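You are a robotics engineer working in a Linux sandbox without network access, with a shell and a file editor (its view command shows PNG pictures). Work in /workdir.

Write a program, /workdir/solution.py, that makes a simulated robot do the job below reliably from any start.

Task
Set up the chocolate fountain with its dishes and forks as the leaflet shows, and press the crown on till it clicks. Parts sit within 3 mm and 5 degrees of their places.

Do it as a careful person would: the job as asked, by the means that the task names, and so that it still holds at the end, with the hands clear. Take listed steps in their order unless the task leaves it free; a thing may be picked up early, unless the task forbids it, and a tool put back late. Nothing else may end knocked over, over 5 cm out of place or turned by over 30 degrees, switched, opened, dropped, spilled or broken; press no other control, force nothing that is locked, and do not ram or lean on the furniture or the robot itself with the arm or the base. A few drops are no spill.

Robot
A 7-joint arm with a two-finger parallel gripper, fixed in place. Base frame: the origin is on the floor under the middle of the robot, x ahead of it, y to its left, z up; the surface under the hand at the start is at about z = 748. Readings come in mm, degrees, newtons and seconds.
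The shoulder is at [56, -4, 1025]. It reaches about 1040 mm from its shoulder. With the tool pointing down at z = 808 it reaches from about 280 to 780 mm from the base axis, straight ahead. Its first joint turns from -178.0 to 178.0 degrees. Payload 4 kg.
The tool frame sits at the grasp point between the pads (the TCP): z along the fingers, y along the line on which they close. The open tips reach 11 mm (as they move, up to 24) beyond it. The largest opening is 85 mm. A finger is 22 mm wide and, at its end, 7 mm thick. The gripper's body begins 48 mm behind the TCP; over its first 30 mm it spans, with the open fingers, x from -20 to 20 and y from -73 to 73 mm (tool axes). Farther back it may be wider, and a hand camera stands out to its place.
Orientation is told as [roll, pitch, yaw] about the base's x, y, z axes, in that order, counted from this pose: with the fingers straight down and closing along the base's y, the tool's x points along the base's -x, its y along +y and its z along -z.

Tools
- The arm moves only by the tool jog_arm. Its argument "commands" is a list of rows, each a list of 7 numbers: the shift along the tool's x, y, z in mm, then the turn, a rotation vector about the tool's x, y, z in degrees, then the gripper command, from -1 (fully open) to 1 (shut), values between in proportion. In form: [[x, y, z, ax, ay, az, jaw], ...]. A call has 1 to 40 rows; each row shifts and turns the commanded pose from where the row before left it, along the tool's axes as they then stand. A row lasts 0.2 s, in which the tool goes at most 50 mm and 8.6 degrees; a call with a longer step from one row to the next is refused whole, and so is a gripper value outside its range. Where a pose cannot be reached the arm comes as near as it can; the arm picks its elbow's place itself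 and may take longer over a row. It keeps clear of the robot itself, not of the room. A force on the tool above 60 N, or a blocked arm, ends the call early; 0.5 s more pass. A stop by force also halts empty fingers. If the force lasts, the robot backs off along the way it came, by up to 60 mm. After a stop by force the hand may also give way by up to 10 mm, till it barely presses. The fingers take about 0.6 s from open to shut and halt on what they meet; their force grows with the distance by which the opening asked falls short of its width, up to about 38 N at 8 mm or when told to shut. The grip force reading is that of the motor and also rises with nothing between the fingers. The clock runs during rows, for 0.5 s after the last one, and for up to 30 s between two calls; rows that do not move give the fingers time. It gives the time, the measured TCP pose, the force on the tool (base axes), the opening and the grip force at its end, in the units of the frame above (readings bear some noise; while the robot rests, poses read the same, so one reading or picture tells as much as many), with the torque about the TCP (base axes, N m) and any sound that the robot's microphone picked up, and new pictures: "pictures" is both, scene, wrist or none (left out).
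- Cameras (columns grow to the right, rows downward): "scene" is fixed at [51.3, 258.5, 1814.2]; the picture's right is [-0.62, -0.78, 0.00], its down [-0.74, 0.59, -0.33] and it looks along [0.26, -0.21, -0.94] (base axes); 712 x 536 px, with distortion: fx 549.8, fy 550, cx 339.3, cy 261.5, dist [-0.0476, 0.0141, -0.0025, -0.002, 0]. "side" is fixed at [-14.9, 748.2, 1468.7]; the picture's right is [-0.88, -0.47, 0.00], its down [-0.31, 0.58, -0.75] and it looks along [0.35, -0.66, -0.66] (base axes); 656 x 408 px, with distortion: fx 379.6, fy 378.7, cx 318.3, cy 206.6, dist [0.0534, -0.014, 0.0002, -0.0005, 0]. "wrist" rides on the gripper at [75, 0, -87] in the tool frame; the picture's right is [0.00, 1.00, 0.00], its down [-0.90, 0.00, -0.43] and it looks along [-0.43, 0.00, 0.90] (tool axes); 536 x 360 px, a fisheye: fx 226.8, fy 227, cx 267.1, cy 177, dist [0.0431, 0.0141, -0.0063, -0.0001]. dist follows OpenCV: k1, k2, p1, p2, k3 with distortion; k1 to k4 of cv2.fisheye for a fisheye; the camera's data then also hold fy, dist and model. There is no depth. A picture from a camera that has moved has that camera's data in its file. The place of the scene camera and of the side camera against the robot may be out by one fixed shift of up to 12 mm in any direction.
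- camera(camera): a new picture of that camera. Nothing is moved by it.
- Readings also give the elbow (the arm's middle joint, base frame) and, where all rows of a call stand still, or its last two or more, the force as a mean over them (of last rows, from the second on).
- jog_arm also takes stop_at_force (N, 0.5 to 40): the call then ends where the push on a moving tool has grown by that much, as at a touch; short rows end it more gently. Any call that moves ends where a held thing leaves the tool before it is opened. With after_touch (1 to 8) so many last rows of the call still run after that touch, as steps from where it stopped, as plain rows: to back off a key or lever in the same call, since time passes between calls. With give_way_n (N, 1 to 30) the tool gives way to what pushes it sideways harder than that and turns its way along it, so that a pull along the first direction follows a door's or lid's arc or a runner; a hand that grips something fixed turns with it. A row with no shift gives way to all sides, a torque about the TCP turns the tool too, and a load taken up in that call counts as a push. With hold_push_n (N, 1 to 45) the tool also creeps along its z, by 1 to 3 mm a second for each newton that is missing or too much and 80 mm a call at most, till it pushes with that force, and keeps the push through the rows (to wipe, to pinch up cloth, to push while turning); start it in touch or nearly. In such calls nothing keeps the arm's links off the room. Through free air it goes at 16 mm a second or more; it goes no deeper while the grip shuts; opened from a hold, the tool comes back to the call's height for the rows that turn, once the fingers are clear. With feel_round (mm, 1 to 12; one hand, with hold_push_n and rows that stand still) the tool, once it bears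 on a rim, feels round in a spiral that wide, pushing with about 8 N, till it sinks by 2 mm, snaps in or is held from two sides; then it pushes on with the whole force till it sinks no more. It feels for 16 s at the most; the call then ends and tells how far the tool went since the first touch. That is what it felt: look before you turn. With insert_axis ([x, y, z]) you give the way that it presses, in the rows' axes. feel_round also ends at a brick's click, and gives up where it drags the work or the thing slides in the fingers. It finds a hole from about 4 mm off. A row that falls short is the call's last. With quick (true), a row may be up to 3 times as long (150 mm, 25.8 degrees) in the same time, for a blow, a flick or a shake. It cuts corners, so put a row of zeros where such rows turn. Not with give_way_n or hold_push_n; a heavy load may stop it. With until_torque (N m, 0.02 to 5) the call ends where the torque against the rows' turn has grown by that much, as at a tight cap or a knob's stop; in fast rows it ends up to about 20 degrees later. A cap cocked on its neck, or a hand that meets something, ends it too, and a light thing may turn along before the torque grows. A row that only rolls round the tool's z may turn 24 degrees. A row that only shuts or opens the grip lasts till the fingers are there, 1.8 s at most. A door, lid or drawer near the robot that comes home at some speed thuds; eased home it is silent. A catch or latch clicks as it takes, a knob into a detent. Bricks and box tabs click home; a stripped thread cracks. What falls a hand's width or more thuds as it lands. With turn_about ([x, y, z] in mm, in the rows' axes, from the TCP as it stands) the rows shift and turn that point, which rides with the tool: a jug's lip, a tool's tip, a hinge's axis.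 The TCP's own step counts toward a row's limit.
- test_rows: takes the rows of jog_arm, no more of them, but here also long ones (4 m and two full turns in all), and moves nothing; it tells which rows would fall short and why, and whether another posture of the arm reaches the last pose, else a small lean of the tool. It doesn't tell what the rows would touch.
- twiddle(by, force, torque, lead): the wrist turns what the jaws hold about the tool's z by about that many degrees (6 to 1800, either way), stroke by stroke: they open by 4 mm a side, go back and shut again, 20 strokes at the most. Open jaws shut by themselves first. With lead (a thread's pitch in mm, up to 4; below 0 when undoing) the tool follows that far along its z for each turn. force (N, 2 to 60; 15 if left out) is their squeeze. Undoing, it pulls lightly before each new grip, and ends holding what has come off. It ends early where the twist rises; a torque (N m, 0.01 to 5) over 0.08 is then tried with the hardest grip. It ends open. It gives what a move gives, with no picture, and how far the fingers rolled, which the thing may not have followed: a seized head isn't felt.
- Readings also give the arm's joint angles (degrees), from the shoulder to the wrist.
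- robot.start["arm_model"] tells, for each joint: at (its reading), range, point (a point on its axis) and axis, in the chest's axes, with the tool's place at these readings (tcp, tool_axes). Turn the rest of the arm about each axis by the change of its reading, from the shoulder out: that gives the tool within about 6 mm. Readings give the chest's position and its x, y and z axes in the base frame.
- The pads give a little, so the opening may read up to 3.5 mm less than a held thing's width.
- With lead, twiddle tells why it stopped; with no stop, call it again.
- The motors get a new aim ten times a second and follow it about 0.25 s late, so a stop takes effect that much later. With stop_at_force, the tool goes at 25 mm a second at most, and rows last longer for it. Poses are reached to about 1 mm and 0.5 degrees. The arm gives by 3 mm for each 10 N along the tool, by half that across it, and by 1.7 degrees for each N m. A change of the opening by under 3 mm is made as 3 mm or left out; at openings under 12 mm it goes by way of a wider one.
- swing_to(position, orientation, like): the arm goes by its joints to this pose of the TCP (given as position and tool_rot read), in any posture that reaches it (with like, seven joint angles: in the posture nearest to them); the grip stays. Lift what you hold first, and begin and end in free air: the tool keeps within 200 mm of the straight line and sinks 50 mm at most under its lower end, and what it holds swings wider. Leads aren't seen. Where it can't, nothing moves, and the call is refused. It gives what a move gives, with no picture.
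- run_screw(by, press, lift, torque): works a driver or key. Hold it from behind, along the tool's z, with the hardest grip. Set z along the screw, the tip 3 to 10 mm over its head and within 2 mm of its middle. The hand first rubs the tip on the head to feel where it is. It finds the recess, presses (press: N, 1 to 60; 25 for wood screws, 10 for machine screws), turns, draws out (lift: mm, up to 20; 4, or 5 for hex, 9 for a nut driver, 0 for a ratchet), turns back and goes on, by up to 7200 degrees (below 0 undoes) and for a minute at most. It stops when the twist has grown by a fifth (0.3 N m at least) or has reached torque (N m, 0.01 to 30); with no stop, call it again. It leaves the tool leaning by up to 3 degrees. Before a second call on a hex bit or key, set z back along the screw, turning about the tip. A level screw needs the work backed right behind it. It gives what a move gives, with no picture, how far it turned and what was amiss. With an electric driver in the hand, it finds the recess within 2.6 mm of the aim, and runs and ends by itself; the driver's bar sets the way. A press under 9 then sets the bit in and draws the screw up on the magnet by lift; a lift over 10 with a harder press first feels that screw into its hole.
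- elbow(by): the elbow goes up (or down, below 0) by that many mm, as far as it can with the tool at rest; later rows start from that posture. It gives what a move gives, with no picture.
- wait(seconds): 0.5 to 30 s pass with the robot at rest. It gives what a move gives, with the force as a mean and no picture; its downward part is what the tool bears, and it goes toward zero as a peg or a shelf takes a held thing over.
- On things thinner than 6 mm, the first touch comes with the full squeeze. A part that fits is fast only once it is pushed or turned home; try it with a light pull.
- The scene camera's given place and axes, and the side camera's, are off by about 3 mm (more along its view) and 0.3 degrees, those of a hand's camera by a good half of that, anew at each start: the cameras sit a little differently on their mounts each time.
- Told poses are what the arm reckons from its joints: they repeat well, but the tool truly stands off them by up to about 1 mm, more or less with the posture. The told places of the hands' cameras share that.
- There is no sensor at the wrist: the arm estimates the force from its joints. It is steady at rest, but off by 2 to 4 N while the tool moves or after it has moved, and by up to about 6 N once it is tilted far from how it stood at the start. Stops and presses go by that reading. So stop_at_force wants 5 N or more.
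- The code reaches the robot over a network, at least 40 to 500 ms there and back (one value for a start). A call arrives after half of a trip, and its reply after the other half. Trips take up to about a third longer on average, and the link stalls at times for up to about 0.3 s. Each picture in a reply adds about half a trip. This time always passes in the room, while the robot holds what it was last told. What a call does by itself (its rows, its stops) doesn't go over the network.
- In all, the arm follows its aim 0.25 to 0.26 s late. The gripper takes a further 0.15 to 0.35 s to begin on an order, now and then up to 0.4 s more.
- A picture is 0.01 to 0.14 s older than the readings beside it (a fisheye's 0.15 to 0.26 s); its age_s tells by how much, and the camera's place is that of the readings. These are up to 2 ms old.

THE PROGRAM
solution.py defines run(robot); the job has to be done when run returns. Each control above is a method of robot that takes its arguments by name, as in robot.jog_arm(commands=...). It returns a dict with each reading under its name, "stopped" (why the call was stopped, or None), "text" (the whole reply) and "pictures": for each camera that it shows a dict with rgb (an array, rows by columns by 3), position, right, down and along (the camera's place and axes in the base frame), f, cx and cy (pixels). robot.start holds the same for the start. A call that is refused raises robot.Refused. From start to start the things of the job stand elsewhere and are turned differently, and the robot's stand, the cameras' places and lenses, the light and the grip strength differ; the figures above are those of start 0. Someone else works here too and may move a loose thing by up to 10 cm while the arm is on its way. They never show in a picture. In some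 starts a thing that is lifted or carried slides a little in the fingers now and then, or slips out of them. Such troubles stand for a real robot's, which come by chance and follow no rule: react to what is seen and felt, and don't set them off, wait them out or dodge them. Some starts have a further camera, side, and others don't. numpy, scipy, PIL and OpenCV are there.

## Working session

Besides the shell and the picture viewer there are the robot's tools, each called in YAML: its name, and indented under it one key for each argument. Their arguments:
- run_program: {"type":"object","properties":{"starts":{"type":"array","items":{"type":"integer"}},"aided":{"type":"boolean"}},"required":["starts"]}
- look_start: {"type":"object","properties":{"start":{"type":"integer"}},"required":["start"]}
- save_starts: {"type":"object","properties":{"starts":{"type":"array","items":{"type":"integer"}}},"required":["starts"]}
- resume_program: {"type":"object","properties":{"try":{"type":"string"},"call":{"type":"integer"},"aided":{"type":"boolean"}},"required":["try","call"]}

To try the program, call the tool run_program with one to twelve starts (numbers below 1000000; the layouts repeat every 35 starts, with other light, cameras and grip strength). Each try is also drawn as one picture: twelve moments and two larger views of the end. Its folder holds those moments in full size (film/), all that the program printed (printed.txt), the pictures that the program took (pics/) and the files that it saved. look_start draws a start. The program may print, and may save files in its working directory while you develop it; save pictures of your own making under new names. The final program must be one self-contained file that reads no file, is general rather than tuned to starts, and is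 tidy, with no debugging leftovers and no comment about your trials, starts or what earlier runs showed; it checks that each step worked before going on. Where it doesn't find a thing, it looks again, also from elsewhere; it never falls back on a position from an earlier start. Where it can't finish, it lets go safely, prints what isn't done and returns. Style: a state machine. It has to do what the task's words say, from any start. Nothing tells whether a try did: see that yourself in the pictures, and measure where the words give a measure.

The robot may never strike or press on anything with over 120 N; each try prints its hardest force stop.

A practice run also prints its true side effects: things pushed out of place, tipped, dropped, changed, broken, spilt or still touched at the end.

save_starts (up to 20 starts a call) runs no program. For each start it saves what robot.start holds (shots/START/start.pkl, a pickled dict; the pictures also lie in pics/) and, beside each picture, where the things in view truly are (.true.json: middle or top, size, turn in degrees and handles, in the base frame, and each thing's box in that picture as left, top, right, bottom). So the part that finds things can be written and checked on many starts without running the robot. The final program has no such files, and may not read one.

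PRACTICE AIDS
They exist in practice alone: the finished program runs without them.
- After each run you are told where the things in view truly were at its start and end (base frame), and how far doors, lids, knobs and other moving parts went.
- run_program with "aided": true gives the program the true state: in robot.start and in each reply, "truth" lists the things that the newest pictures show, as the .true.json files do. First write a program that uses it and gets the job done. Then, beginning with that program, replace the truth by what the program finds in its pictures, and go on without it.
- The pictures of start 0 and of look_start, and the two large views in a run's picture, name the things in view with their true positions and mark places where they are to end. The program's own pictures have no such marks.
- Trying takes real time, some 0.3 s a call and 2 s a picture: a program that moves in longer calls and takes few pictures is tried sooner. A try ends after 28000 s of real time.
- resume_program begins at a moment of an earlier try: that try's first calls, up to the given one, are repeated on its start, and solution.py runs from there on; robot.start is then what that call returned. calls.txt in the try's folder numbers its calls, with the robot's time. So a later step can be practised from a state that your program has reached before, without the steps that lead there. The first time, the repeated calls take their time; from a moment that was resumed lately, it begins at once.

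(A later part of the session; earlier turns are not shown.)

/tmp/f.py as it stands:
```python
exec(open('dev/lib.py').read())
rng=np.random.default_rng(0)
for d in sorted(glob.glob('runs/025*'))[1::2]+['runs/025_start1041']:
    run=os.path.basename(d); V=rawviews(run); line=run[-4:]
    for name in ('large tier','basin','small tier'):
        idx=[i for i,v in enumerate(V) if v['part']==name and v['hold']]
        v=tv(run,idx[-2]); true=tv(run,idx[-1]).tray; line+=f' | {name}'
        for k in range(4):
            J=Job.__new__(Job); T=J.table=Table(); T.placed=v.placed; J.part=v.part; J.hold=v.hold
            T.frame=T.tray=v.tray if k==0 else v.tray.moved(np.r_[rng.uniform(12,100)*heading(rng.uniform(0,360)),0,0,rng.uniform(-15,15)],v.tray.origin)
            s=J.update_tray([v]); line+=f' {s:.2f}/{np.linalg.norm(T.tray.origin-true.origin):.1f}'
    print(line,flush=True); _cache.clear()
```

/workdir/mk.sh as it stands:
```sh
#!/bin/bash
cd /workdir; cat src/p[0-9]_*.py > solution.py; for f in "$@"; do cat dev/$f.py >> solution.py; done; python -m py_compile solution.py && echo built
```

run_program:
  starts: [2000,2001,2002,2003,2004,2005,2006,2007,2008,2009,2010,2011]
  aided: false

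```text
start 2000: the program ran to its end; ended at 956 s after 545 calls; force stops 0; side effects: none; picture: runs/028_start2000/film.png
truly, at the start (base frame, mm): chocolate fountain base middle [370.0, 495.0, 786.0], turned -45.0 degrees; fountain basin middle [165.0, 799.0, 775.0], turned -45.0 degrees; spiral auger middle [653.0, 349.0, 825.0], turned -45.0 degrees; fountain tower middle [589.0, 413.0, 828.0], turned -45.0 degrees; large fountain tier middle [152.0, 603.0, 776.0], turned -45.0 degrees; middle fountain tier middle [41.0, 700.0, 775.0], turned -45.0 degrees; small fountain tier middle [283.0, 707.0, 773.0], turned -45.0 degrees; strawberry dish middle [538.0, 188.0, 780.0], turned -45.0 degrees; marshmallow dish middle [445.0, 281.0, 780.0], turned -45.0 degrees; banana dish middle [613.0, 62.0, 771.0], turned -149.0 degrees; fudge dish middle [491.0, 235.0, 780.0], turned -45.0 degrees; blue dipping fork middle [655.0, 212.0, 814.0], turned -45.0 degrees; green dipping fork middle [562.0, 305.0, 814.0], turned -45.0 degrees; orange dipping fork middle [515.0, 352.0, 814.0], turned -45.0 degrees; purple dipping fork middle [609.0, 258.0, 814.0], turned -45.0 degrees; fountain crown middle [716.0, 285.0, 772.0], turned -45.0 degrees
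truly, at the end (base frame, mm): chocolate fountain base middle [370.0, 495.0, 786.0], turned -45.0 degrees; fountain basin middle [399.0, 524.0, 819.0], turned -67.0 degrees; spiral auger middle [399.0, 524.0, 873.0], turned -13.0 degrees; fountain tower middle [400.0, 524.0, 876.0], turned -22.0 degrees; large fountain tier middle [399.0, 523.0, 854.0], turned -68.0 degrees; middle fountain tier middle [399.0, 523.0, 886.0], turned -68.0 degrees; small fountain tier middle [399.0, 524.0, 917.0], turned -59.0 degrees; strawberry dish middle [243.0, 502.0, 776.0], turned 30.0 degrees; marshmallow dish middle [287.0, 456.0, 776.0], turned -90.0 degrees; banana dish middle [333.0, 411.0, 776.0], turned -86.0 degrees; fudge dish middle [378.0, 366.0, 776.0], turned 15.0 degrees; blue dipping fork middle [286.0, 563.0, 816.0], turned 0.0 degrees; green dipping fork middle [338.0, 615.0, 816.0], turned -11.0 degrees; orange dipping fork middle [491.0, 463.0, 816.0], turned -37.0 degrees; purple dipping fork middle [438.0, 410.0, 816.0], turned -23.0 degrees; fountain crown middle [400.0, 524.0, 948.0], turned -7.0 degrees
The crown has clicked.
The fountain is set up.

start 2001: the program ran to its end; ended at 887 s after 558 calls; force stops 0; side effects: none; picture: runs/028_start2001/film.png
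truly, at the start (base frame, mm): chocolate fountain base middle [300.0, 354.0, 786.0], turned -45.0 degrees; fountain basin middle [91.0, 646.0, 775.0], turned -43.0 degrees; spiral auger middle [583.0, 212.0, 825.0], turned -45.0 degrees; fountain tower middle [519.0, 276.0, 828.0], turned -45.0 degrees; large fountain tier middle [84.0, 449.0, 776.0], turned -43.0 degrees; middle fountain tier middle [-48.0, 505.0, 775.0], turned -30.0 degrees; small fountain tier middle [211.0, 558.0, 773.0], turned -43.0 degrees; strawberry dish middle [442.0, -16.0, 775.0], turned -139.0 degrees; marshmallow dish middle [308.0, 113.0, 774.0], turned -168.0 degrees; banana dish middle [485.0, -59.0, 775.0], turned 51.0 degrees; fudge dish middle [398.0, 79.0, 780.0], turned 162.0 degrees; blue dipping fork middle [585.0, 75.0, 814.0], turned -45.0 degrees; green dipping fork middle [492.0, 168.0, 814.0], turned -45.0 degrees; orange dipping fork middle [445.0, 215.0, 814.0], turned -45.0 degrees; purple dipping fork middle [539.0, 122.0, 814.0], turned -45.0 degrees; fountain crown middle [646.0, 149.0, 772.0], turned -45.0 degrees
truly, at the end (base frame, mm): chocolate fountain base middle [300.0, 354.0, 786.0], turned -45.0 degrees; fountain basin middle [328.0, 383.0, 819.0], turned -81.0 degrees; spiral auger middle [328.0, 382.0, 873.0], turned -25.0 degrees; fountain tower middle [329.0, 383.0, 876.0], turned -13.0 degrees; large fountain tier middle [328.0, 382.0, 854.0], turned -81.0 degrees; middle fountain tier middle [328.0, 384.0, 886.0], turned -84.0 degrees; small fountain tier middle [329.0, 383.0, 917.0], turned -65.0 degrees; strawberry dish middle [170.0, 360.0, 776.0], turned -65.0 degrees; marshmallow dish middle [216.0, 316.0, 776.0], turned -41.0 degrees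; banana dish middle [262.0, 271.0, 776.0], turned 173.0 degrees; fudge dish middle [307.0, 226.0, 776.0], turned -168.0 degrees; blue dipping fork middle [215.0, 422.0, 816.0], turned 15.0 degrees; green dipping fork middle [267.0, 474.0, 816.0], turned -15.0 degrees; orange dipping fork middle [420.0, 321.0, 816.0], turned -30.0 degrees; purple dipping fork middle [368.0, 269.0, 816.0], turned -21.0 degrees; fountain crown middle [329.0, 383.0, 948.0], turned -14.0 degrees
The crown has left the fingers.
The crown has clicked.
The fountain is set up.

start 2002: the program ran to its end; ended at 971 s after 515 calls; force stops 0; side effects: none; picture: runs/028_start2002/film.png
truly, at the start (base frame, mm): chocolate fountain base middle [264.0, 389.0, 786.0], turned -45.0 degrees; fountain basin middle [59.0, 693.0, 775.0], turned -45.0 degrees; spiral auger middle [547.0, 247.0, 825.0], turned -45.0 degrees; fountain tower middle [484.0, 311.0, 828.0], turned -45.0 degrees; large fountain tier middle [47.0, 496.0, 776.0], turned -45.0 degrees; middle fountain tier middle [-65.0, 594.0, 775.0], turned -45.0 degrees; small fountain tier middle [177.0, 601.0, 773.0], turned -45.0 degrees; strawberry dish middle [433.0, 86.0, 780.0], turned -45.0 degrees; marshmallow dish middle [275.0, 144.0, 774.0], turned -172.0 degrees; banana dish middle [467.0, 6.0, 780.0], turned -45.0 degrees; fudge dish middle [386.0, 133.0, 780.0], turned -45.0 degrees; blue dipping fork middle [550.0, 110.0, 814.0], turned -45.0 degrees; green dipping fork middle [457.0, 204.0, 814.0], turned -45.0 degrees; orange dipping fork middle [410.0, 250.0, 814.0], turned -45.0 degrees; purple dipping fork middle [503.0, 157.0, 814.0], turned -45.0 degrees; fountain crown middle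 [611.0, 184.0, 772.0], turned -45.0 degrees
truly, at the end (base frame, mm): chocolate fountain base middle [264.0, 389.0, 786.0], turned -45.0 degrees; fountain basin middle [292.0, 416.0, 819.0], turned -75.0 degrees; spiral auger middle [292.0, 417.0, 873.0], turned -14.0 degrees; fountain tower middle [292.0, 416.0, 876.0], turned -22.0 degrees; large fountain tier middle [292.0, 416.0, 854.0], turned -83.0 degrees; middle fountain tier middle [292.0, 417.0, 886.0], turned -89.0 degrees; small fountain tier middle [292.0, 416.0, 917.0], turned -68.0 degrees; strawberry dish middle [136.0, 396.0, 776.0], turned 37.0 degrees; marshmallow dish middle [180.0, 351.0, 776.0], turned -71.0 degrees; banana dish middle [227.0, 306.0, 776.0], turned 60.0 degrees; fudge dish middle [272.0, 260.0, 776.0], turned 15.0 degrees; blue dipping fork middle [180.0, 457.0, 816.0], turned 15.0 degrees; green dipping fork middle [232.0, 509.0, 816.0], turned -8.0 degrees; orange dipping fork middle [385.0, 357.0, 816.0], turned -38.0 degrees; purple dipping fork middle [332.0, 304.0, 816.0], turned -24.0 degrees; fountain crown middle [292.0, 416.0, 948.0], turned -2.0 degrees
The crown has clicked.
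The fountain is set up.

start 2003: the program ran to its end; ended at 862 s after 504 calls; force stops 0; side effects: none; picture: runs/028_start2003/film.png
truly, at the start (base frame, mm): chocolate fountain base middle [300.0, 354.0, 786.0], turned -45.0 degrees; fountain basin middle [97.0, 643.0, 775.0], turned -43.0 degrees; spiral auger middle [576.0, 206.0, 825.0], turned -46.0 degrees; fountain tower middle [514.0, 270.0, 828.0], turned -46.0 degrees; large fountain tier middle [90.0, 446.0, 776.0], turned -43.0 degrees; middle fountain tier middle [-25.0, 541.0, 775.0], turned -43.0 degrees; small fountain tier middle [217.0, 555.0, 773.0], turned -43.0 degrees; strawberry dish middle [459.0, -8.0, 780.0], turned 136.0 degrees; marshmallow dish middle [367.0, 142.0, 780.0], turned -46.0 degrees; banana dish middle [508.0, -75.0, 774.0], turned 68.0 degrees; fudge dish middle [407.0, 53.0, 780.0], turned -168.0 degrees; blue dipping fork middle [577.0, 68.0, 814.0], turned -46.0 degrees; green dipping fork middle [485.0, 164.0, 814.0], turned -46.0 degrees; orange dipping fork middle [439.0, 211.0, 814.0], turned -46.0 degrees; purple dipping fork middle [531.0, 116.0, 814.0], turned -46.0 degrees; fountain crown middle [639.0, 141.0, 772.0], turned -46.0 degrees
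truly, at the end (base frame, mm): chocolate fountain base middle [300.0, 354.0, 786.0], turned -45.0 degrees; fountain basin middle [328.0, 381.0, 819.0], turned -81.0 degrees; spiral auger middle [328.0, 382.0, 873.0], turned -16.0 degrees; fountain tower middle [329.0, 381.0, 876.0], turned 16.0 degrees; large fountain tier middle [329.0, 381.0, 854.0], turned -73.0 degrees; middle fountain tier middle [328.0, 382.0, 886.0], turned -91.0 degrees; small fountain tier middle [329.0, 381.0, 917.0], turned -65.0 degrees; strawberry dish middle [171.0, 362.0, 776.0], turned -126.0 degrees; marshmallow dish middle [217.0, 315.0, 776.0], turned -76.0 degrees; banana dish middle [261.0, 271.0, 776.0], turned -148.0 degrees; fudge dish middle [306.0, 225.0, 776.0], turned -130.0 degrees; blue dipping fork middle [215.0, 421.0, 816.0], turned 13.0 degrees; green dipping fork middle [267.0, 474.0, 816.0], turned -2.0 degrees; orange dipping fork middle [420.0, 321.0, 816.0], turned -33.0 degrees; purple dipping fork middle [367.0, 269.0, 816.0], turned -23.0 degrees; fountain crown middle [329.0, 381.0, 948.0], turned -16.0 degrees
The crown has clicked.
The fountain is set up.

start 2004: the program ran to its end; ended at 1059 s after 659 calls; force stops 0; side effects: none; picture: runs/028_start2004/film.png
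truly, at the start (base frame, mm): chocolate fountain base middle [300.0, 354.0, 786.0], turned -45.0 degrees; fountain basin middle [105.0, 646.0, 775.0], turned -45.0 degrees; spiral auger middle [583.0, 212.0, 825.0], turned -45.0 degrees; fountain tower middle [519.0, 276.0, 828.0], turned -45.0 degrees; large fountain tier middle [93.0, 449.0, 776.0], turned -45.0 degrees; middle fountain tier middle [-19.0, 546.0, 775.0], turned -45.0 degrees; small fountain tier middle [222.0, 555.0, 773.0], turned -45.0 degrees; strawberry dish middle [468.0, 51.0, 780.0], turned -45.0 degrees; marshmallow dish middle [375.0, 144.0, 780.0], turned -45.0 degrees; banana dish middle [515.0, 4.0, 780.0], turned -45.0 degrees; fudge dish middle [421.0, 98.0, 780.0], turned -45.0 degrees; blue dipping fork middle [585.0, 75.0, 814.0], turned -45.0 degrees; green dipping fork middle [492.0, 168.0, 814.0], turned -45.0 degrees; orange dipping fork middle [445.0, 215.0, 814.0], turned -45.0 degrees; purple dipping fork middle [539.0, 122.0, 814.0], turned -45.0 degrees; fountain crown middle [544.0, -66.0, 760.0], turned 151.0 degrees
truly, at the end (base frame, mm): chocolate fountain base middle [300.0, 354.0, 786.0], turned -45.0 degrees; fountain basin middle [328.0, 383.0, 819.0], turned -83.0 degrees; spiral auger middle [328.0, 383.0, 873.0], turned -17.0 degrees; fountain tower middle [328.0, 384.0, 876.0], turned -1.0 degrees; large fountain tier middle [328.0, 383.0, 854.0], turned -74.0 degrees; middle fountain tier middle [328.0, 384.0, 886.0], turned -92.0 degrees; small fountain tier middle [328.0, 385.0, 917.0], turned -68.0 degrees; strawberry dish middle [171.0, 362.0, 776.0], turned 52.0 degrees; marshmallow dish middle [216.0, 317.0, 776.0], turned -75.0 degrees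; banana dish middle [262.0, 271.0, 776.0], turned 68.0 degrees; fudge dish middle [307.0, 226.0, 776.0], turned 8.0 degrees; blue dipping fork middle [215.0, 422.0, 816.0], turned 13.0 degrees; green dipping fork middle [267.0, 474.0, 816.0], turned 2.0 degrees; orange dipping fork middle [420.0, 321.0, 816.0], turned -31.0 degrees; purple dipping fork middle [368.0, 269.0, 816.0], turned -13.0 degrees; fountain crown middle [298.0, 129.0, 760.0], turned 15.0 degrees
The crown has not clicked.
The crown has not clicked.
The crown has not clicked.
The crown has not clicked.
The crown has not clicked.
The crown has not clicked.
The crown has not clicked.
The crown has not clicked.
Not done: the crown has not clicked.

start 2005: the program ran to its end; ended at 986 s after 535 calls; force stops 0; side effects: none; picture: runs/028_start2005/film.png
truly, at the start (base frame, mm): chocolate fountain base middle [335.0, 460.0, 786.0], turned -45.0 degrees; fountain basin middle [124.0, 762.0, 775.0], turned -44.0 degrees; spiral auger middle [618.0, 318.0, 825.0], turned -45.0 degrees; fountain tower middle [554.0, 382.0, 828.0], turned -45.0 degrees; large fountain tier middle [116.0, 565.0, 776.0], turned -44.0 degrees; middle fountain tier middle [2.0, 660.0, 775.0], turned -44.0 degrees; small fountain tier middle [243.0, 672.0, 773.0], turned -44.0 degrees; strawberry dish middle [503.0, 157.0, 780.0], turned -45.0 degrees; marshmallow dish middle [393.0, 239.0, 780.0], turned 26.0 degrees; banana dish middle [552.0, 39.0, 775.0], turned 70.0 degrees; fudge dish middle [457.0, 204.0, 780.0], turned -45.0 degrees; blue dipping fork middle [621.0, 181.0, 814.0], turned -45.0 degrees; green dipping fork middle [527.0, 275.0, 814.0], turned -45.0 degrees;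 orange dipping fork middle [481.0, 321.0, 814.0], turned -45.0 degrees; purple dipping fork middle [574.0, 228.0, 814.0], turned -45.0 degrees; fountain crown middle [682.0, 255.0, 772.0], turned -45.0 degrees
truly, at the end (base frame, mm): chocolate fountain base middle [335.0, 460.0, 786.0], turned -45.0 degrees; fountain basin middle [364.0, 487.0, 819.0], turned -70.0 degrees; spiral auger middle [364.0, 488.0, 873.0], turned -9.0 degrees; fountain tower middle [365.0, 487.0, 876.0], turned -30.0 degrees; large fountain tier middle [365.0, 488.0, 854.0], turned -72.0 degrees; middle fountain tier middle [365.0, 487.0, 886.0], turned -83.0 degrees; small fountain tier middle [365.0, 487.0, 917.0], turned -59.0 degrees; strawberry dish middle [208.0, 467.0, 776.0], turned 36.0 degrees; marshmallow dish middle [252.0, 421.0, 776.0], turned -19.0 degrees; banana dish middle [297.0, 376.0, 776.0], turned -149.0 degrees; fudge dish middle [343.0, 330.0, 776.0], turned 15.0 degrees; blue dipping fork middle [250.0, 528.0, 816.0], turned 7.0 degrees; green dipping fork middle [302.0, 580.0, 816.0], turned -11.0 degrees; orange dipping fork middle [455.0, 427.0, 816.0], turned -37.0 degrees; purple dipping fork middle [403.0, 375.0, 816.0], turned -24.0 degrees; fountain crown middle [365.0, 487.0, 948.0], turned -7.0 degrees
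The crown has clicked.
The fountain is set up.

start 2006: the program ran to its end; ended at 963 s after 491 calls; force stops 0; side effects: none; picture: runs/028_start2006/film.png
truly, at the start (base frame, mm): chocolate fountain base middle [370.0, 495.0, 786.0], turned -45.0 degrees; fountain basin middle [165.0, 799.0, 775.0], turned -45.0 degrees; spiral auger middle [653.0, 354.0, 825.0], turned -45.0 degrees; fountain tower middle [590.0, 417.0, 828.0], turned -45.0 degrees; large fountain tier middle [152.0, 603.0, 776.0], turned -45.0 degrees; middle fountain tier middle [-30.0, 701.0, 771.0], turned -71.0 degrees; small fountain tier middle [283.0, 707.0, 773.0], turned -45.0 degrees; strawberry dish middle [519.0, 173.0, 780.0], turned 144.0 degrees; marshmallow dish middle [445.0, 286.0, 780.0], turned -45.0 degrees; banana dish middle [590.0, 67.0, 768.0], turned 18.0 degrees; fudge dish middle [492.0, 239.0, 780.0], turned -45.0 degrees; blue dipping fork middle [656.0, 217.0, 814.0], turned -45.0 degrees; green dipping fork middle [563.0, 310.0, 814.0], turned -45.0 degrees; orange dipping fork middle [516.0, 357.0, 814.0], turned -45.0 degrees; purple dipping fork middle [609.0, 263.0, 814.0], turned -45.0 degrees; fountain crown middle [717.0, 290.0, 772.0], turned -45.0 degrees
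truly, at the end (base frame, mm): chocolate fountain base middle [370.0, 495.0, 786.0], turned -45.0 degrees; fountain basin middle [399.0, 523.0, 819.0], turned -67.0 degrees; spiral auger middle [399.0, 523.0, 873.0], turned -17.0 degrees; fountain tower middle [400.0, 522.0, 876.0], turned -4.0 degrees; large fountain tier middle [399.0, 522.0, 854.0], turned -67.0 degrees; middle fountain tier middle [399.0, 522.0, 886.0], turned -110.0 degrees; small fountain tier middle [400.0, 522.0, 917.0], turned -59.0 degrees; strawberry dish middle [241.0, 503.0, 776.0], turned -141.0 degrees; marshmallow dish middle [287.0, 456.0, 776.0], turned -90.0 degrees; banana dish middle [333.0, 413.0, 776.0], turned 101.0 degrees; fudge dish middle [377.0, 366.0, 776.0], turned 22.0 degrees; blue dipping fork middle [285.0, 563.0, 816.0], turned 0.0 degrees; green dipping fork middle [338.0, 615.0, 816.0], turned -11.0 degrees; orange dipping fork middle [491.0, 463.0, 816.0], turned -37.0 degrees; purple dipping fork middle [438.0, 410.0, 816.0], turned -24.0 degrees; fountain crown middle [400.0, 522.0, 948.0], turned -8.0 degrees
The crown has clicked.
The fountain is set up.

start 2007: the program ran to its end; ended at 893 s after 557 calls; force stops 0; side effects: none; picture: runs/028_start2007/film.png
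truly, at the start (base frame, mm): chocolate fountain base middle [300.0, 495.0, 786.0], turned -45.0 degrees; fountain basin middle [98.0, 787.0, 775.0], turned -49.0 degrees; spiral auger middle [583.0, 354.0, 825.0], turned -45.0 degrees; fountain tower middle [272.0, 291.0, 816.0], turned 55.0 degrees; large fountain tier middle [73.0, 592.0, 776.0], turned -49.0 degrees; middle fountain tier middle [-32.0, 696.0, 775.0], turned -49.0 degrees; small fountain tier middle [209.0, 688.0, 773.0], turned -49.0 degrees; strawberry dish middle [468.0, 193.0, 780.0], turned -45.0 degrees; marshmallow dish middle [375.0, 286.0, 780.0], turned -45.0 degrees; banana dish middle [493.0, 73.0, 775.0], turned 28.0 degrees; fudge dish middle [421.0, 239.0, 780.0], turned -45.0 degrees; blue dipping fork middle [585.0, 217.0, 814.0], turned -45.0 degrees; green dipping fork middle [492.0, 310.0, 814.0], turned -45.0 degrees; orange dipping fork middle [445.0, 357.0, 814.0], turned -45.0 degrees; purple dipping fork middle [539.0, 263.0, 814.0], turned -45.0 degrees; fountain crown middle [363.0, 195.0, 760.0], turned -125.0 degrees
truly, at the end (base frame, mm): chocolate fountain base middle [300.0, 495.0, 786.0], turned -45.0 degrees; fountain basin middle [329.0, 523.0, 819.0], turned -84.0 degrees; spiral auger middle [329.0, 523.0, 873.0], turned -19.0 degrees; fountain tower middle [330.0, 523.0, 876.0], turned 59.0 degrees; large fountain tier middle [331.0, 523.0, 854.0], turned -84.0 degrees; middle fountain tier middle [330.0, 523.0, 886.0], turned -86.0 degrees; small fountain tier middle [330.0, 523.0, 917.0], turned -64.0 degrees; strawberry dish middle [171.0, 503.0, 776.0], turned 35.0 degrees; marshmallow dish middle [217.0, 456.0, 776.0], turned -98.0 degrees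; banana dish middle [261.0, 411.0, 776.0], turned 93.0 degrees; fudge dish middle [308.0, 367.0, 776.0], turned 15.0 degrees; blue dipping fork middle [215.0, 563.0, 816.0], turned 6.0 degrees; green dipping fork middle [267.0, 615.0, 816.0], turned -7.0 degrees; orange dipping fork middle [420.0, 463.0, 816.0], turned -37.0 degrees; purple dipping fork middle [367.0, 410.0, 816.0], turned -23.0 degrees; fountain crown middle [330.0, 523.0, 948.0], turned -97.0 degrees
The tower has left the fingers.
The crown has clicked.
The fountain is set up.

start 2008: the program ran to its end; ended at 894 s after 518 calls; force stops 0; side effects: none; picture: runs/028_start2008/film.png
truly, at the start (base frame, mm): chocolate fountain base middle [229.0, 424.0, 786.0], turned -45.0 degrees; fountain basin middle [24.0, 728.0, 775.0], turned -45.0 degrees; spiral auger middle [512.0, 283.0, 825.0], turned -45.0 degrees; fountain tower middle [448.0, 347.0, 828.0], turned -45.0 degrees; large fountain tier middle [11.0, 532.0, 776.0], turned -45.0 degrees; middle fountain tier middle [-157.0, 633.0, 772.0], turned 36.0 degrees; small fountain tier middle [141.0, 636.0, 773.0], turned -45.0 degrees; strawberry dish middle [257.0, 201.0, 780.0], turned 110.0 degrees; marshmallow dish middle [370.0, 50.0, 774.0], turned -35.0 degrees; banana dish middle [444.0, 75.0, 780.0], turned -45.0 degrees; fudge dish middle [351.0, 168.0, 780.0], turned -45.0 degrees; blue dipping fork middle [515.0, 146.0, 814.0], turned -45.0 degrees; green dipping fork middle [421.0, 239.0, 814.0], turned -45.0 degrees; orange dipping fork middle [375.0, 286.0, 814.0], turned -45.0 degrees; purple dipping fork middle [468.0, 193.0, 814.0], turned -45.0 degrees; fountain crown middle [575.0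, 219.0, 772.0], turned -45.0 degrees
truly, at the end (base frame, mm): chocolate fountain base middle [229.0, 424.0, 786.0], turned -45.0 degrees; fountain basin middle [257.0, 452.0, 819.0], turned -68.0 degrees; spiral auger middle [257.0, 452.0, 873.0], turned -6.0 degrees; fountain tower middle [257.0, 452.0, 876.0], turned 16.0 degrees; large fountain tier middle [257.0, 452.0, 854.0], turned -75.0 degrees; middle fountain tier middle [257.0, 452.0, 886.0], turned -16.0 degrees; small fountain tier middle [257.0, 452.0, 917.0], turned -60.0 degrees; strawberry dish middle [100.0, 432.0, 776.0], turned 169.0 degrees; marshmallow dish middle [146.0, 386.0, 776.0], turned 91.0 degrees; banana dish middle [191.0, 341.0, 776.0], turned 52.0 degrees; fudge dish middle [237.0, 296.0, 776.0], turned -16.0 degrees; blue dipping fork middle [144.0, 492.0, 816.0], turned 23.0 degrees; green dipping fork middle [196.0, 544.0, 816.0], turned -1.0 degrees; orange dipping fork middle [349.0, 392.0, 816.0], turned -38.0 degrees; purple dipping fork middle [297.0, 340.0, 816.0], turned -16.0 degrees; fountain crown middle [257.0, 452.0, 948.0], turned 0.0 degrees
The crown has clicked.
The fountain is set up.

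start 2009: the program ran to its end; ended at 1041 s after 505 calls; force stops 0; side effects: none; picture: runs/028_start2009/film.png
truly, at the start (base frame, mm): chocolate fountain base middle [370.0, 424.0, 786.0], turned -45.0 degrees; fountain basin middle [136.0, 737.0, 775.0], turned -41.0 degrees; spiral auger middle [646.0, 276.0, 825.0], turned -45.0 degrees; fountain tower middle [582.0, 339.0, 828.0], turned -45.0 degrees; large fountain tier middle [138.0, 540.0, 776.0], turned -41.0 degrees; middle fountain tier middle [20.0, 629.0, 775.0], turned -41.0 degrees; small fountain tier middle [260.0, 654.0, 773.0], turned -41.0 degrees; strawberry dish middle [533.0, 114.0, 780.0], turned -45.0 degrees; marshmallow dish middle [439.0, 207.0, 780.0], turned -45.0 degrees; banana dish middle [576.0, 44.0, 780.0], turned -151.0 degrees; fudge dish middle [486.0, 160.0, 780.0], turned -45.0 degrees; blue dipping fork middle [650.0, 139.0, 814.0], turned -45.0 degrees; green dipping fork middle [556.0, 232.0, 814.0], turned -45.0 degrees; orange dipping fork middle [509.0, 278.0, 814.0], turned -45.0 degrees; purple dipping fork middle [603.0, 185.0, 814.0], turned -45.0 degrees; fountain crown middle [710.0, 213.0, 772.0], turned -45.0 degrees
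truly, at the end (base frame, mm): chocolate fountain base middle [370.0, 424.0, 786.0], turned -45.0 degrees; fountain basin middle [399.0, 452.0, 819.0], turned -71.0 degrees; spiral auger middle [399.0, 452.0, 873.0], turned -16.0 degrees; fountain tower middle [400.0, 452.0, 876.0], turned 24.0 degrees; large fountain tier middle [400.0, 452.0, 854.0], turned -63.0 degrees; middle fountain tier middle [399.0, 452.0, 886.0], turned -79.0 degrees; small fountain tier middle [400.0, 453.0, 917.0], turned -62.0 degrees; strawberry dish middle [242.0, 432.0, 776.0], turned 38.0 degrees; marshmallow dish middle [288.0, 386.0, 776.0], turned -83.0 degrees; banana dish middle [332.0, 342.0, 776.0], turned -59.0 degrees; fudge dish middle [378.0, 295.0, 776.0], turned 8.0 degrees; blue dipping fork middle [286.0, 492.0, 816.0], turned 8.0 degrees; green dipping fork middle [338.0, 545.0, 816.0], turned -8.0 degrees; orange dipping fork middle [490.0, 392.0, 816.0], turned -31.0 degrees; purple dipping fork middle [438.0, 340.0, 816.0], turned -37.0 degrees; fountain crown middle [400.0, 452.0, 948.0], turned -17.0 degrees
The crown has clicked.
The fountain is set up.

start 2010: the program ran to its end; ended at 871 s after 528 calls; force stops 0; side effects: none; picture: runs/028_start2010/film.png
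truly, at the start (base frame, mm): chocolate fountain base middle [412.0, 38.0, 786.0], turned -90.0 degrees; fountain basin middle [469.0, 422.0, 775.0], turned -86.0 degrees; spiral auger middle [512.0, -262.0, 825.0], turned -90.0 degrees; fountain tower middle [512.0, -172.0, 828.0], turned -90.0 degrees; large fountain tier middle [330.0, 283.0, 776.0], turned -86.0 degrees; middle fountain tier middle [269.0, 406.0, 775.0], turned 15.0 degrees; small fountain tier middle [497.0, 275.0, 773.0], turned -86.0 degrees; strawberry dish middle [317.0, -295.0, 780.0], turned -90.0 degrees; marshmallow dish middle [248.0, -184.0, 774.0], turned -95.0 degrees; banana dish middle [296.0, -392.0, 780.0], turned -42.0 degrees; fudge dish middle [317.0, -229.0, 780.0], turned -90.0 degrees; blue dipping fork middle [417.0, -361.0, 814.0], turned -90.0 degrees; green dipping fork middle [417.0, -229.0, 814.0], turned -90.0 degrees; orange dipping fork middle [417.0, -163.0, 814.0], turned -90.0 degrees; purple dipping fork middle [417.0, -295.0, 814.0], turned -90.0 degrees; fountain crown middle [512.0, -352.0, 772.0], turned -90.0 degrees
truly, at the end (base frame, mm): chocolate fountain base middle [412.0, 38.0, 786.0], turned -90.0 degrees; fountain basin middle [451.0, 37.0, 819.0], turned -146.0 degrees; spiral auger middle [451.0, 38.0, 873.0], turned -56.0 degrees; fountain tower middle [451.0, 37.0, 876.0], turned -83.0 degrees; large fountain tier middle [452.0, 37.0, 854.0], turned 168.0 degrees; middle fountain tier middle [451.0, 36.0, 886.0], turned -37.0 degrees; small fountain tier middle [450.0, 37.0, 917.0], turned -108.0 degrees; strawberry dish middle [326.0, 134.0, 776.0], turned 23.0 degrees; marshmallow dish middle [326.0, 71.0, 776.0], turned 62.0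 degrees; banana dish middle [326.0, 6.0, 776.0], turned 63.0 degrees; fudge dish middle [326.0, -58.0, 776.0], turned -52.0 degrees; blue dipping fork middle [400.0, 146.0, 816.0], turned -23.0 degrees; green dipping fork middle [474.0, 146.0, 816.0], turned -37.0 degrees; orange dipping fork middle [474.0, -70.0, 816.0], turned -75.0 degrees; purple dipping fork middle [400.0, -70.0, 816.0], turned -69.0 degrees; fountain crown middle [451.0, 37.0, 948.0], turned -45.0 degrees
The crown has clicked.
The fountain is set up.

start 2011: the program ran to its end; ended at 1078 s after 520 calls; force stops 0; side effects: none; picture: runs/028_start2011/film.png
truly, at the start (base frame, mm): chocolate fountain base middle [194.0, 460.0, 786.0], turned -45.0 degrees; fountain basin middle [-12.0, 764.0, 775.0], turned -45.0 degrees; spiral auger middle [476.0, 318.0, 825.0], turned -45.0 degrees; fountain tower middle [413.0, 382.0, 828.0], turned -45.0 degrees; large fountain tier middle [-24.0, 567.0, 776.0], turned -45.0 degrees; middle fountain tier middle [-140.0, 624.0, 775.0], turned 46.0 degrees; small fountain tier middle [106.0, 672.0, 773.0], turned -45.0 degrees; strawberry dish middle [407.0, 78.0, 780.0], turned 4.0 degrees; marshmallow dish middle [269.0, 250.0, 780.0], turned -45.0 degrees; banana dish middle [311.0, 106.0, 774.0], turned -7.0 degrees; fudge dish middle [315.0, 204.0, 780.0], turned -45.0 degrees; blue dipping fork middle [479.0, 181.0, 814.0], turned -45.0 degrees; green dipping fork middle [386.0, 275.0, 814.0], turned -45.0 degrees; orange dipping fork middle [339.0, 321.0, 814.0], turned -45.0 degrees; purple dipping fork middle [433.0, 228.0, 814.0], turned -45.0 degrees; fountain crown middle [540.0, 255.0, 772.0], turned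 -45.0 degrees
truly, at the end (base frame, mm): chocolate fountain base middle [194.0, 460.0, 786.0], turned -45.0 degrees; fountain basin middle [221.0, 487.0, 819.0], turned -68.0 degrees; spiral auger middle [221.0, 487.0, 873.0], turned -7.0 degrees; fountain tower middle [221.0, 487.0, 876.0], turned -44.0 degrees; large fountain tier middle [220.0, 487.0, 854.0], turned -68.0 degrees; middle fountain tier middle [220.0, 487.0, 886.0], turned 16.0 degrees; small fountain tier middle [220.0, 488.0, 917.0], turned -53.0 degrees; strawberry dish middle [66.0, 467.0, 776.0], turned 87.0 degrees; marshmallow dish middle [111.0, 422.0, 776.0], turned 21.0 degrees; banana dish middle [155.0, 376.0, 776.0], turned 135.0 degrees; fudge dish middle [201.0, 331.0, 776.0], turned 23.0 degrees; blue dipping fork middle [109.0, 528.0, 816.0], turned 14.0 degrees; green dipping fork middle [161.0, 580.0, 816.0], turned 1.0 degrees; orange dipping fork middle [314.0, 427.0, 816.0], turned -38.0 degrees; purple dipping fork middle [262.0, 375.0, 816.0], turned -17.0 degrees; fountain crown middle [221.0, 487.0, 948.0], turned 10.0 degrees
The crown has clicked.
The fountain is set up.
```

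View /workdir/runs/028_start2004/film.png

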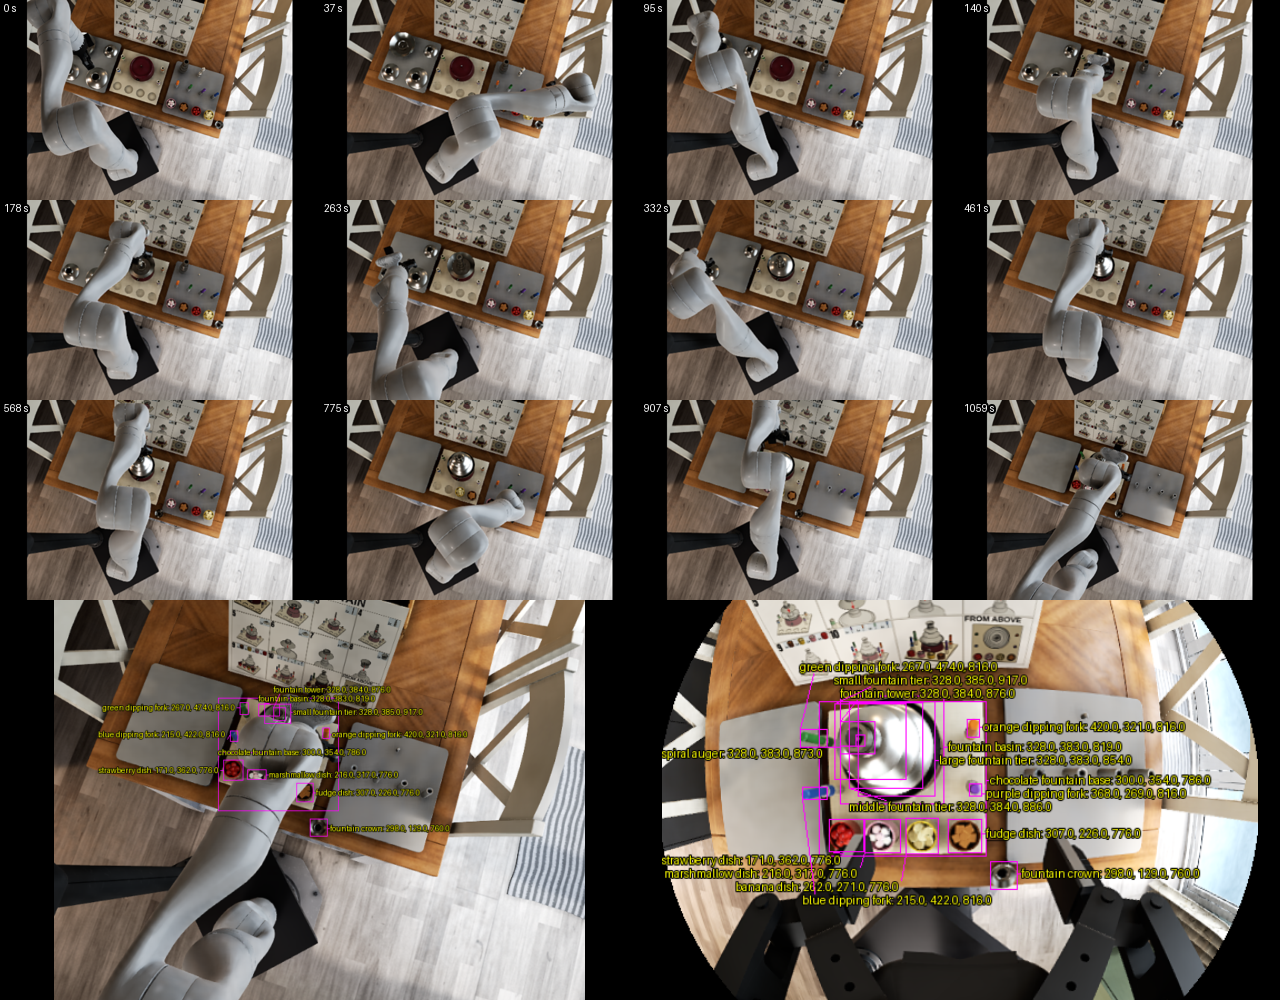

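```bash
cd /workdir && ls runs/028_start2004/pics | grep png | tr '\n' ' ' | cut -c1-2500; echo; head -5 runs/028_start2004/calls.txt | cut -c1-250
```

```text
000_scene.png 000_side.png 000_wrist.png 003_wrist.png 005_wrist.png 009_wrist.png 013_wrist.png 015_wrist.png 018_wrist.png 020_wrist.png 022_wrist.png 025_wrist.png 028_wrist.png 032_wrist.png 036_wrist.png 038_wrist.png 043_wrist.png 050_wrist.png 052_wrist.png 054_wrist.png 057_wrist.png 059_wrist.png 061_wrist.png 064_wrist.png 069_wrist.png 074_wrist.png 079_wrist.png 081_wrist.png 090_wrist.png 093_wrist.png 096_wrist.png 099_wrist.png 104_wrist.png 109_wrist.png 114_wrist.png 116_wrist.png 124_wrist.png 126_wrist.png 128_wrist.png 130_wrist.png 135_wrist.png 139_wrist.png 144_wrist.png 146_wrist.png 155_wrist.png 157_wrist.png 161_wrist.png 163_wrist.png 169_wrist.png 173_wrist.png 179_wrist.png 181_wrist.png 191_wrist.png 195_wrist.png 200_wrist.png 203_wrist.png 208_wrist.png 214_wrist.png 219_wrist.png 221_wrist.png 228_wrist.png 230_wrist.png 234_wrist.png 236_wrist.png 240_wrist.png 245_wrist.png 249_wrist.png 251_wrist.png 259_wrist.png 261_wrist.png 264_wrist.png 267_wrist.png 273_wrist.png 278_wrist.png 284_wrist.png 286_wrist.png 359_wrist.png 361_wrist.png 450_wrist.png 453_wrist.png 456_wrist.png 463_wrist.png 467_wrist.png 469_wrist.png 478_wrist.png 480_wrist.png 482_wrist.png 484_wrist.png 488_wrist.png 492_wrist.png 497_wrist.png 499_wrist.png 507_wrist.png 510_wrist.png 512_wrist.png 515_wrist.png 518_wrist.png 522_wrist.png 527_wrist.png 529_wrist.png 536_wrist.png 538_wrist.png 541_wrist.png 544_wrist.png 547_wrist.png 553_wrist.png 558_wrist.png 560_wrist.png 568_wrist.png 570_wrist.png 574_wrist.png 576_wrist.png 580_wrist.png 586_wrist.png 590_wrist.png 592_wrist.png 602_wrist.png 606_wrist.png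 609_wrist.png 611_wrist.png 615_wrist.png 621_wrist.png 627_wrist.png 629_wrist.png 637_wrist.png 639_wrist.png 642_wrist.png 644_wrist.png 648_wrist.png 655_wrist.png 659_wrist.png 661_wrist.png 669_wrist.png 671_wrist.png 674_wrist.png 676_wrist.png 680_wrist.png 685_wrist.png 689_wrist.png 691_wrist.png 698_wrist.png 700_wrist.png 704_wrist.png 707_wrist.png 709_wrist.png 

1 5.7 s swing_to
2 5.8 s camera
3 9.4 s jog_arm
4 9.5 s camera
5 12.4 s jog_arm
```

```bash
cd /workdir && python - <<'EOF'
import cv2,numpy as np
ids=[259,261,264,267,273,278,284,286,359]
ims=[cv2.imread(f'runs/028_start2004/pics/{i:03d}_wrist.png') for i in ids]
for i,m in zip(ids,ims): cv2.putText(m,str(i),(5,25),0,0.8,(0,255,0),2)
cv2.imwrite('v/m1.jpg',np.vstack([np.hstack(ims[i:i+3]) for i in (0,3,6)]),[1,90])
EOF
sed -n 232,345p runs/028_start2004/calls.txt | cut -c1-60 | awk '{printf "%s | ", $0}'
```

```text
232 426.9 s jog_arm | 233 427.0 s camera | 234 433.7 s jog_arm | 235 436.7 s jog_arm | 236 438.1 s elbow | 237 440.3 s jog_arm | 238 440.4 s camera | 239 442.7 s jog_arm | 240 443.7 s jog_arm | 241 445.6 s jog_arm | 242 447.5 s jog_arm | 243 447.6 s camera | 244 449.0 s jog_arm | 245 458.0 s jog_arm | 246 459.6 s jog_arm | 247 460.6 s jog_arm | 248 460.7 s camera | 249 462.3 s jog_arm | 250 462.4 s camera | 251 463.7 s jog_arm | 252 464.7 s jog_arm | 253 465.7 s jog_arm | 254 466.7 s jog_arm | 255 467.8 s jog_arm | 256 468.8 s jog_arm | 257 469.9 s jog_arm | 258 470.9 s jog_arm | 259 472.1 s jog_arm | 260 473.1 s jog_arm | 261 474.1 s jog_arm | 262 475.1 s jog_arm | 263 476.1 s jog_arm | 264 477.3 s jog_arm | 265 478.3 s jog_arm | 266 479.3 s jog_arm | 267 480.6 s jog_arm | 268 481.6 s jog_arm | 269 482.6 s jog_arm | 270 483.6 s jog_arm | 271 484.9 s jog_arm | 272 485.9 s jog_arm |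 273 486.9 s jog_arm | 274 488.1 s jog_arm | 275 489.1 s jog_arm | 276 490.1 s jog_arm | 277 491.4 s jog_arm | 278 492.4 s jog_arm | 279 493.4 s jog_arm | 280 494.6 s jog_arm | 281 495.6 s jog_arm | 282 496.6 s jog_arm | 283 497.6 s jog_arm | 284 498.6 s jog_arm | 285 499.6 s jog_arm | 286 500.8 s jog_arm | 287 501.8 s jog_arm | 288 502.9 s jog_arm | 289 504.2 s jog_arm | 290 505.2 s jog_arm | 291 506.2 s jog_arm | 292 507.4 s jog_arm | 293 508.4 s jog_arm | 294 509.4 s jog_arm | 295 510.6 s jog_arm | 296 511.6 s jog_arm | 297 512.6 s jog_arm | 298 513.9 s jog_arm | 299 514.9 s jog_arm | 300 515.9 s jog_arm | 301 517.1 s jog_arm | 302 518.1 s jog_arm | 303 519.1 s jog_arm | 304 520.1 s jog_arm | 305 521.4 s jog_arm | 306 522.4 s jog_arm | 307 523.4 s jog_arm | 308 524.4 s jog_arm | 309 525.6 s jog_arm | 310 526.6 s jog_arm | 311 527.6 s jog_arm | 312 528.8 s jog_arm | 313 529.8 s jog_arm | 314 530.8 s jog_arm | 315 532.0 s jog_arm | 316 533.8 s jog_arm | 317 535.4 s jog_arm | 318 537.4 s jog_arm | 319 539.2 s jog_arm | 320 539.3 s camera | 321 541.1 s jog_arm | 322 541.2 s camera | 323 543.7 s jog_arm | 324 545.3 s jog_arm | 325 546.3 s jog_arm | 326 548.3 s jog_arm | 327 550.5 s jog_arm | 328 552.7 s jog_arm | 329 554.9 s jog_arm | 330 557.1 s jog_arm | 331 558.7 s jog_arm | 332 559.9 s jog_arm | 333 561.3 s jog_arm | 334 562.5 s jog_arm | 335 563.5 s jog_arm | 336 565.4 s jog_arm | 337 567.6 s jog_arm | 338 569.8 s jog_arm | 339 572.0 s jog_arm | 340 574.2 s jog_arm | 341 575.8 s jog_arm | 342 577.0 s jog_arm | 343 578.4 s jog_arm | 344 579.6 s jog_arm | 345 580.6 s jog_arm | 
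```

View /workdir/v/m1.jpg

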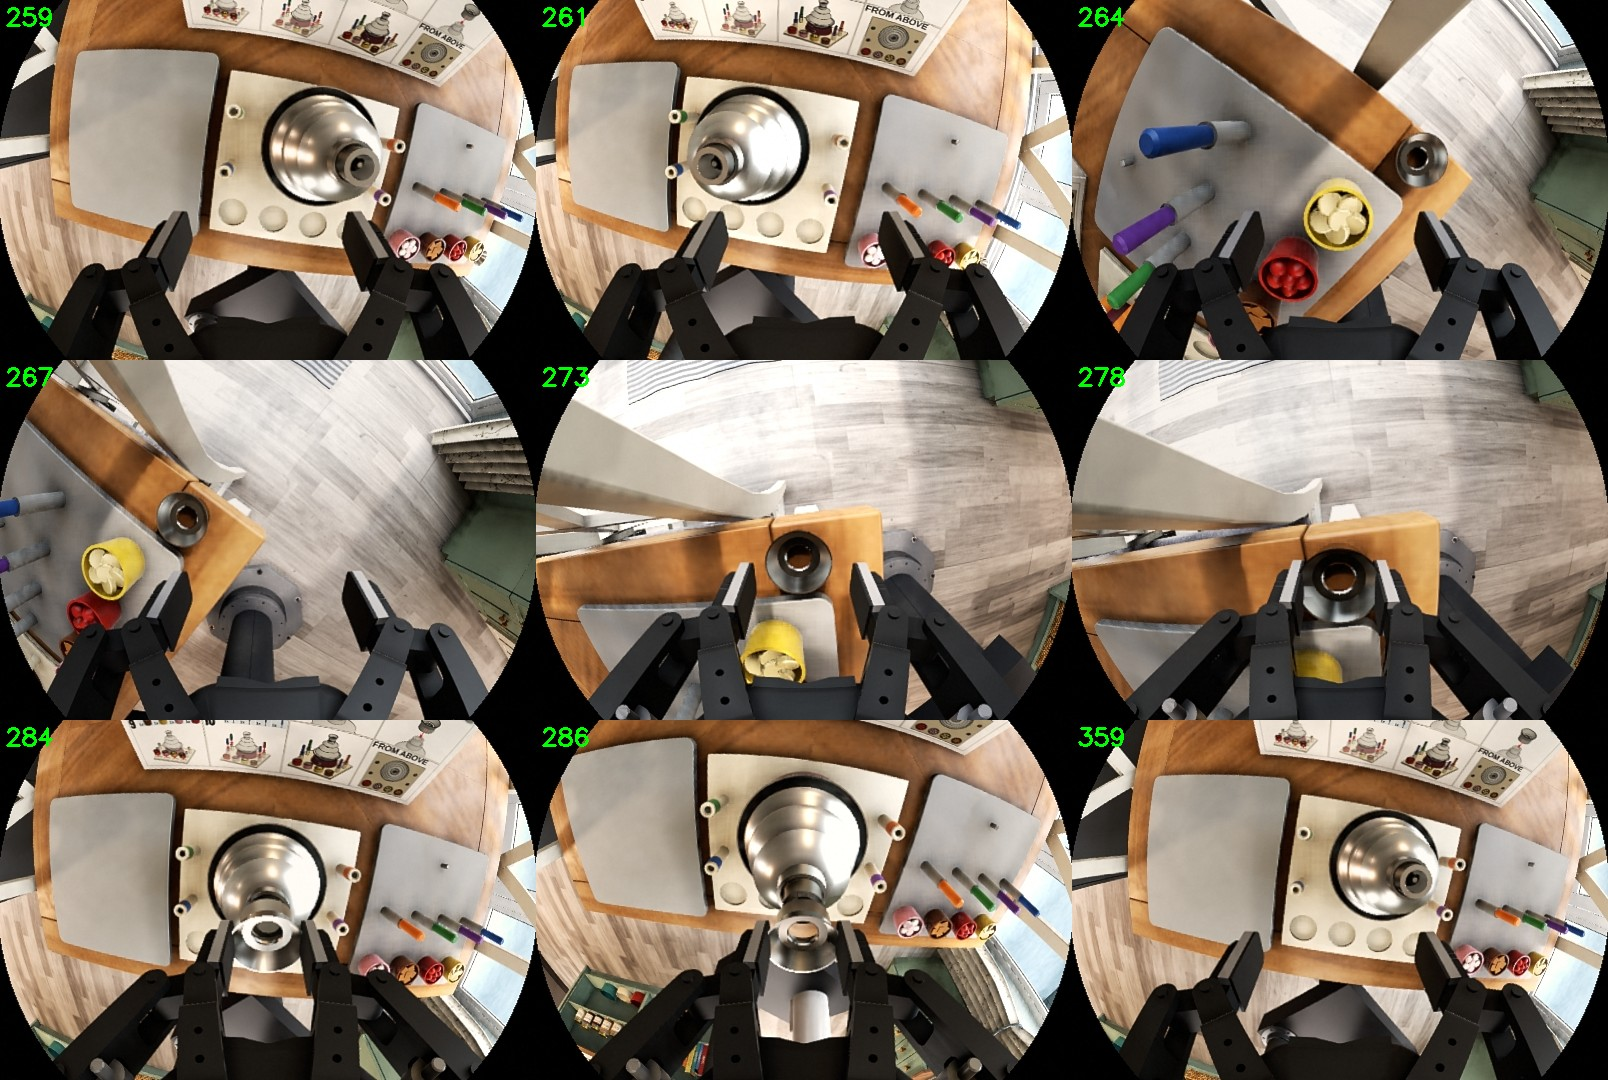

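```bash
cd /workdir && ./mk.sh trace
```

```text
built
```

run_program:
  starts: [2004]
  aided: true

```text
start 2004: the program ran to its end; ended at 857 s after 510 calls; force stops 0; side effects: none; picture: runs/029_start2004/film.png
truly, at the start (base frame, mm): chocolate fountain base middle [300.0, 354.0, 786.0], turned -45.0 degrees; fountain basin middle [105.0, 646.0, 775.0], turned -45.0 degrees; spiral auger middle [583.0, 212.0, 825.0], turned -45.0 degrees; fountain tower middle [519.0, 276.0, 828.0], turned -45.0 degrees; large fountain tier middle [93.0, 449.0, 776.0], turned -45.0 degrees; middle fountain tier middle [-19.0, 546.0, 775.0], turned -45.0 degrees; small fountain tier middle [222.0, 555.0, 773.0], turned -45.0 degrees; strawberry dish middle [468.0, 51.0, 780.0], turned -45.0 degrees; marshmallow dish middle [375.0, 144.0, 780.0], turned -45.0 degrees; banana dish middle [515.0, 4.0, 780.0], turned -45.0 degrees; fudge dish middle [421.0, 98.0, 780.0], turned -45.0 degrees; blue dipping fork middle [585.0, 75.0, 814.0], turned -45.0 degrees; green dipping fork middle [492.0, 168.0, 814.0], turned -45.0 degrees; orange dipping fork middle [445.0, 215.0, 814.0], turned -45.0 degrees; purple dipping fork middle [539.0, 122.0, 814.0], turned -45.0 degrees; fountain crown middle [544.0, -66.0, 760.0], turned 151.0 degrees
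truly, at the end (base frame, mm): chocolate fountain base middle [300.0, 354.0, 786.0], turned -45.0 degrees; fountain basin middle [328.0, 382.0, 819.0], turned -75.0 degrees; spiral auger middle [328.0, 382.0, 873.0], turned -15.0 degrees; fountain tower middle [328.0, 383.0, 876.0], turned -13.0 degrees; large fountain tier middle [329.0, 382.0, 854.0], turned -81.0 degrees; middle fountain tier middle [329.0, 383.0, 886.0], turned -90.0 degrees; small fountain tier middle [328.0, 383.0, 917.0], turned -67.0 degrees; strawberry dish middle [171.0, 362.0, 776.0], turned 52.0 degrees; marshmallow dish middle [216.0, 317.0, 776.0], turned -75.0 degrees; banana dish middle [261.0, 270.0, 776.0], turned 68.0 degrees; fudge dish middle [307.0, 225.0, 776.0], turned 8.0 degrees; blue dipping fork middle [215.0, 422.0, 816.0], turned 15.0 degrees; green dipping fork middle [267.0, 474.0, 816.0], turned -1.0 degrees; orange dipping fork middle [420.0, 321.0, 816.0], turned -31.0 degrees; purple dipping fork middle [368.0, 269.0, 816.0], turned -22.0 degrees; fountain crown middle [328.0, 383.0, 948.0], turned -105.0 degrees
The fountain is set up.
```

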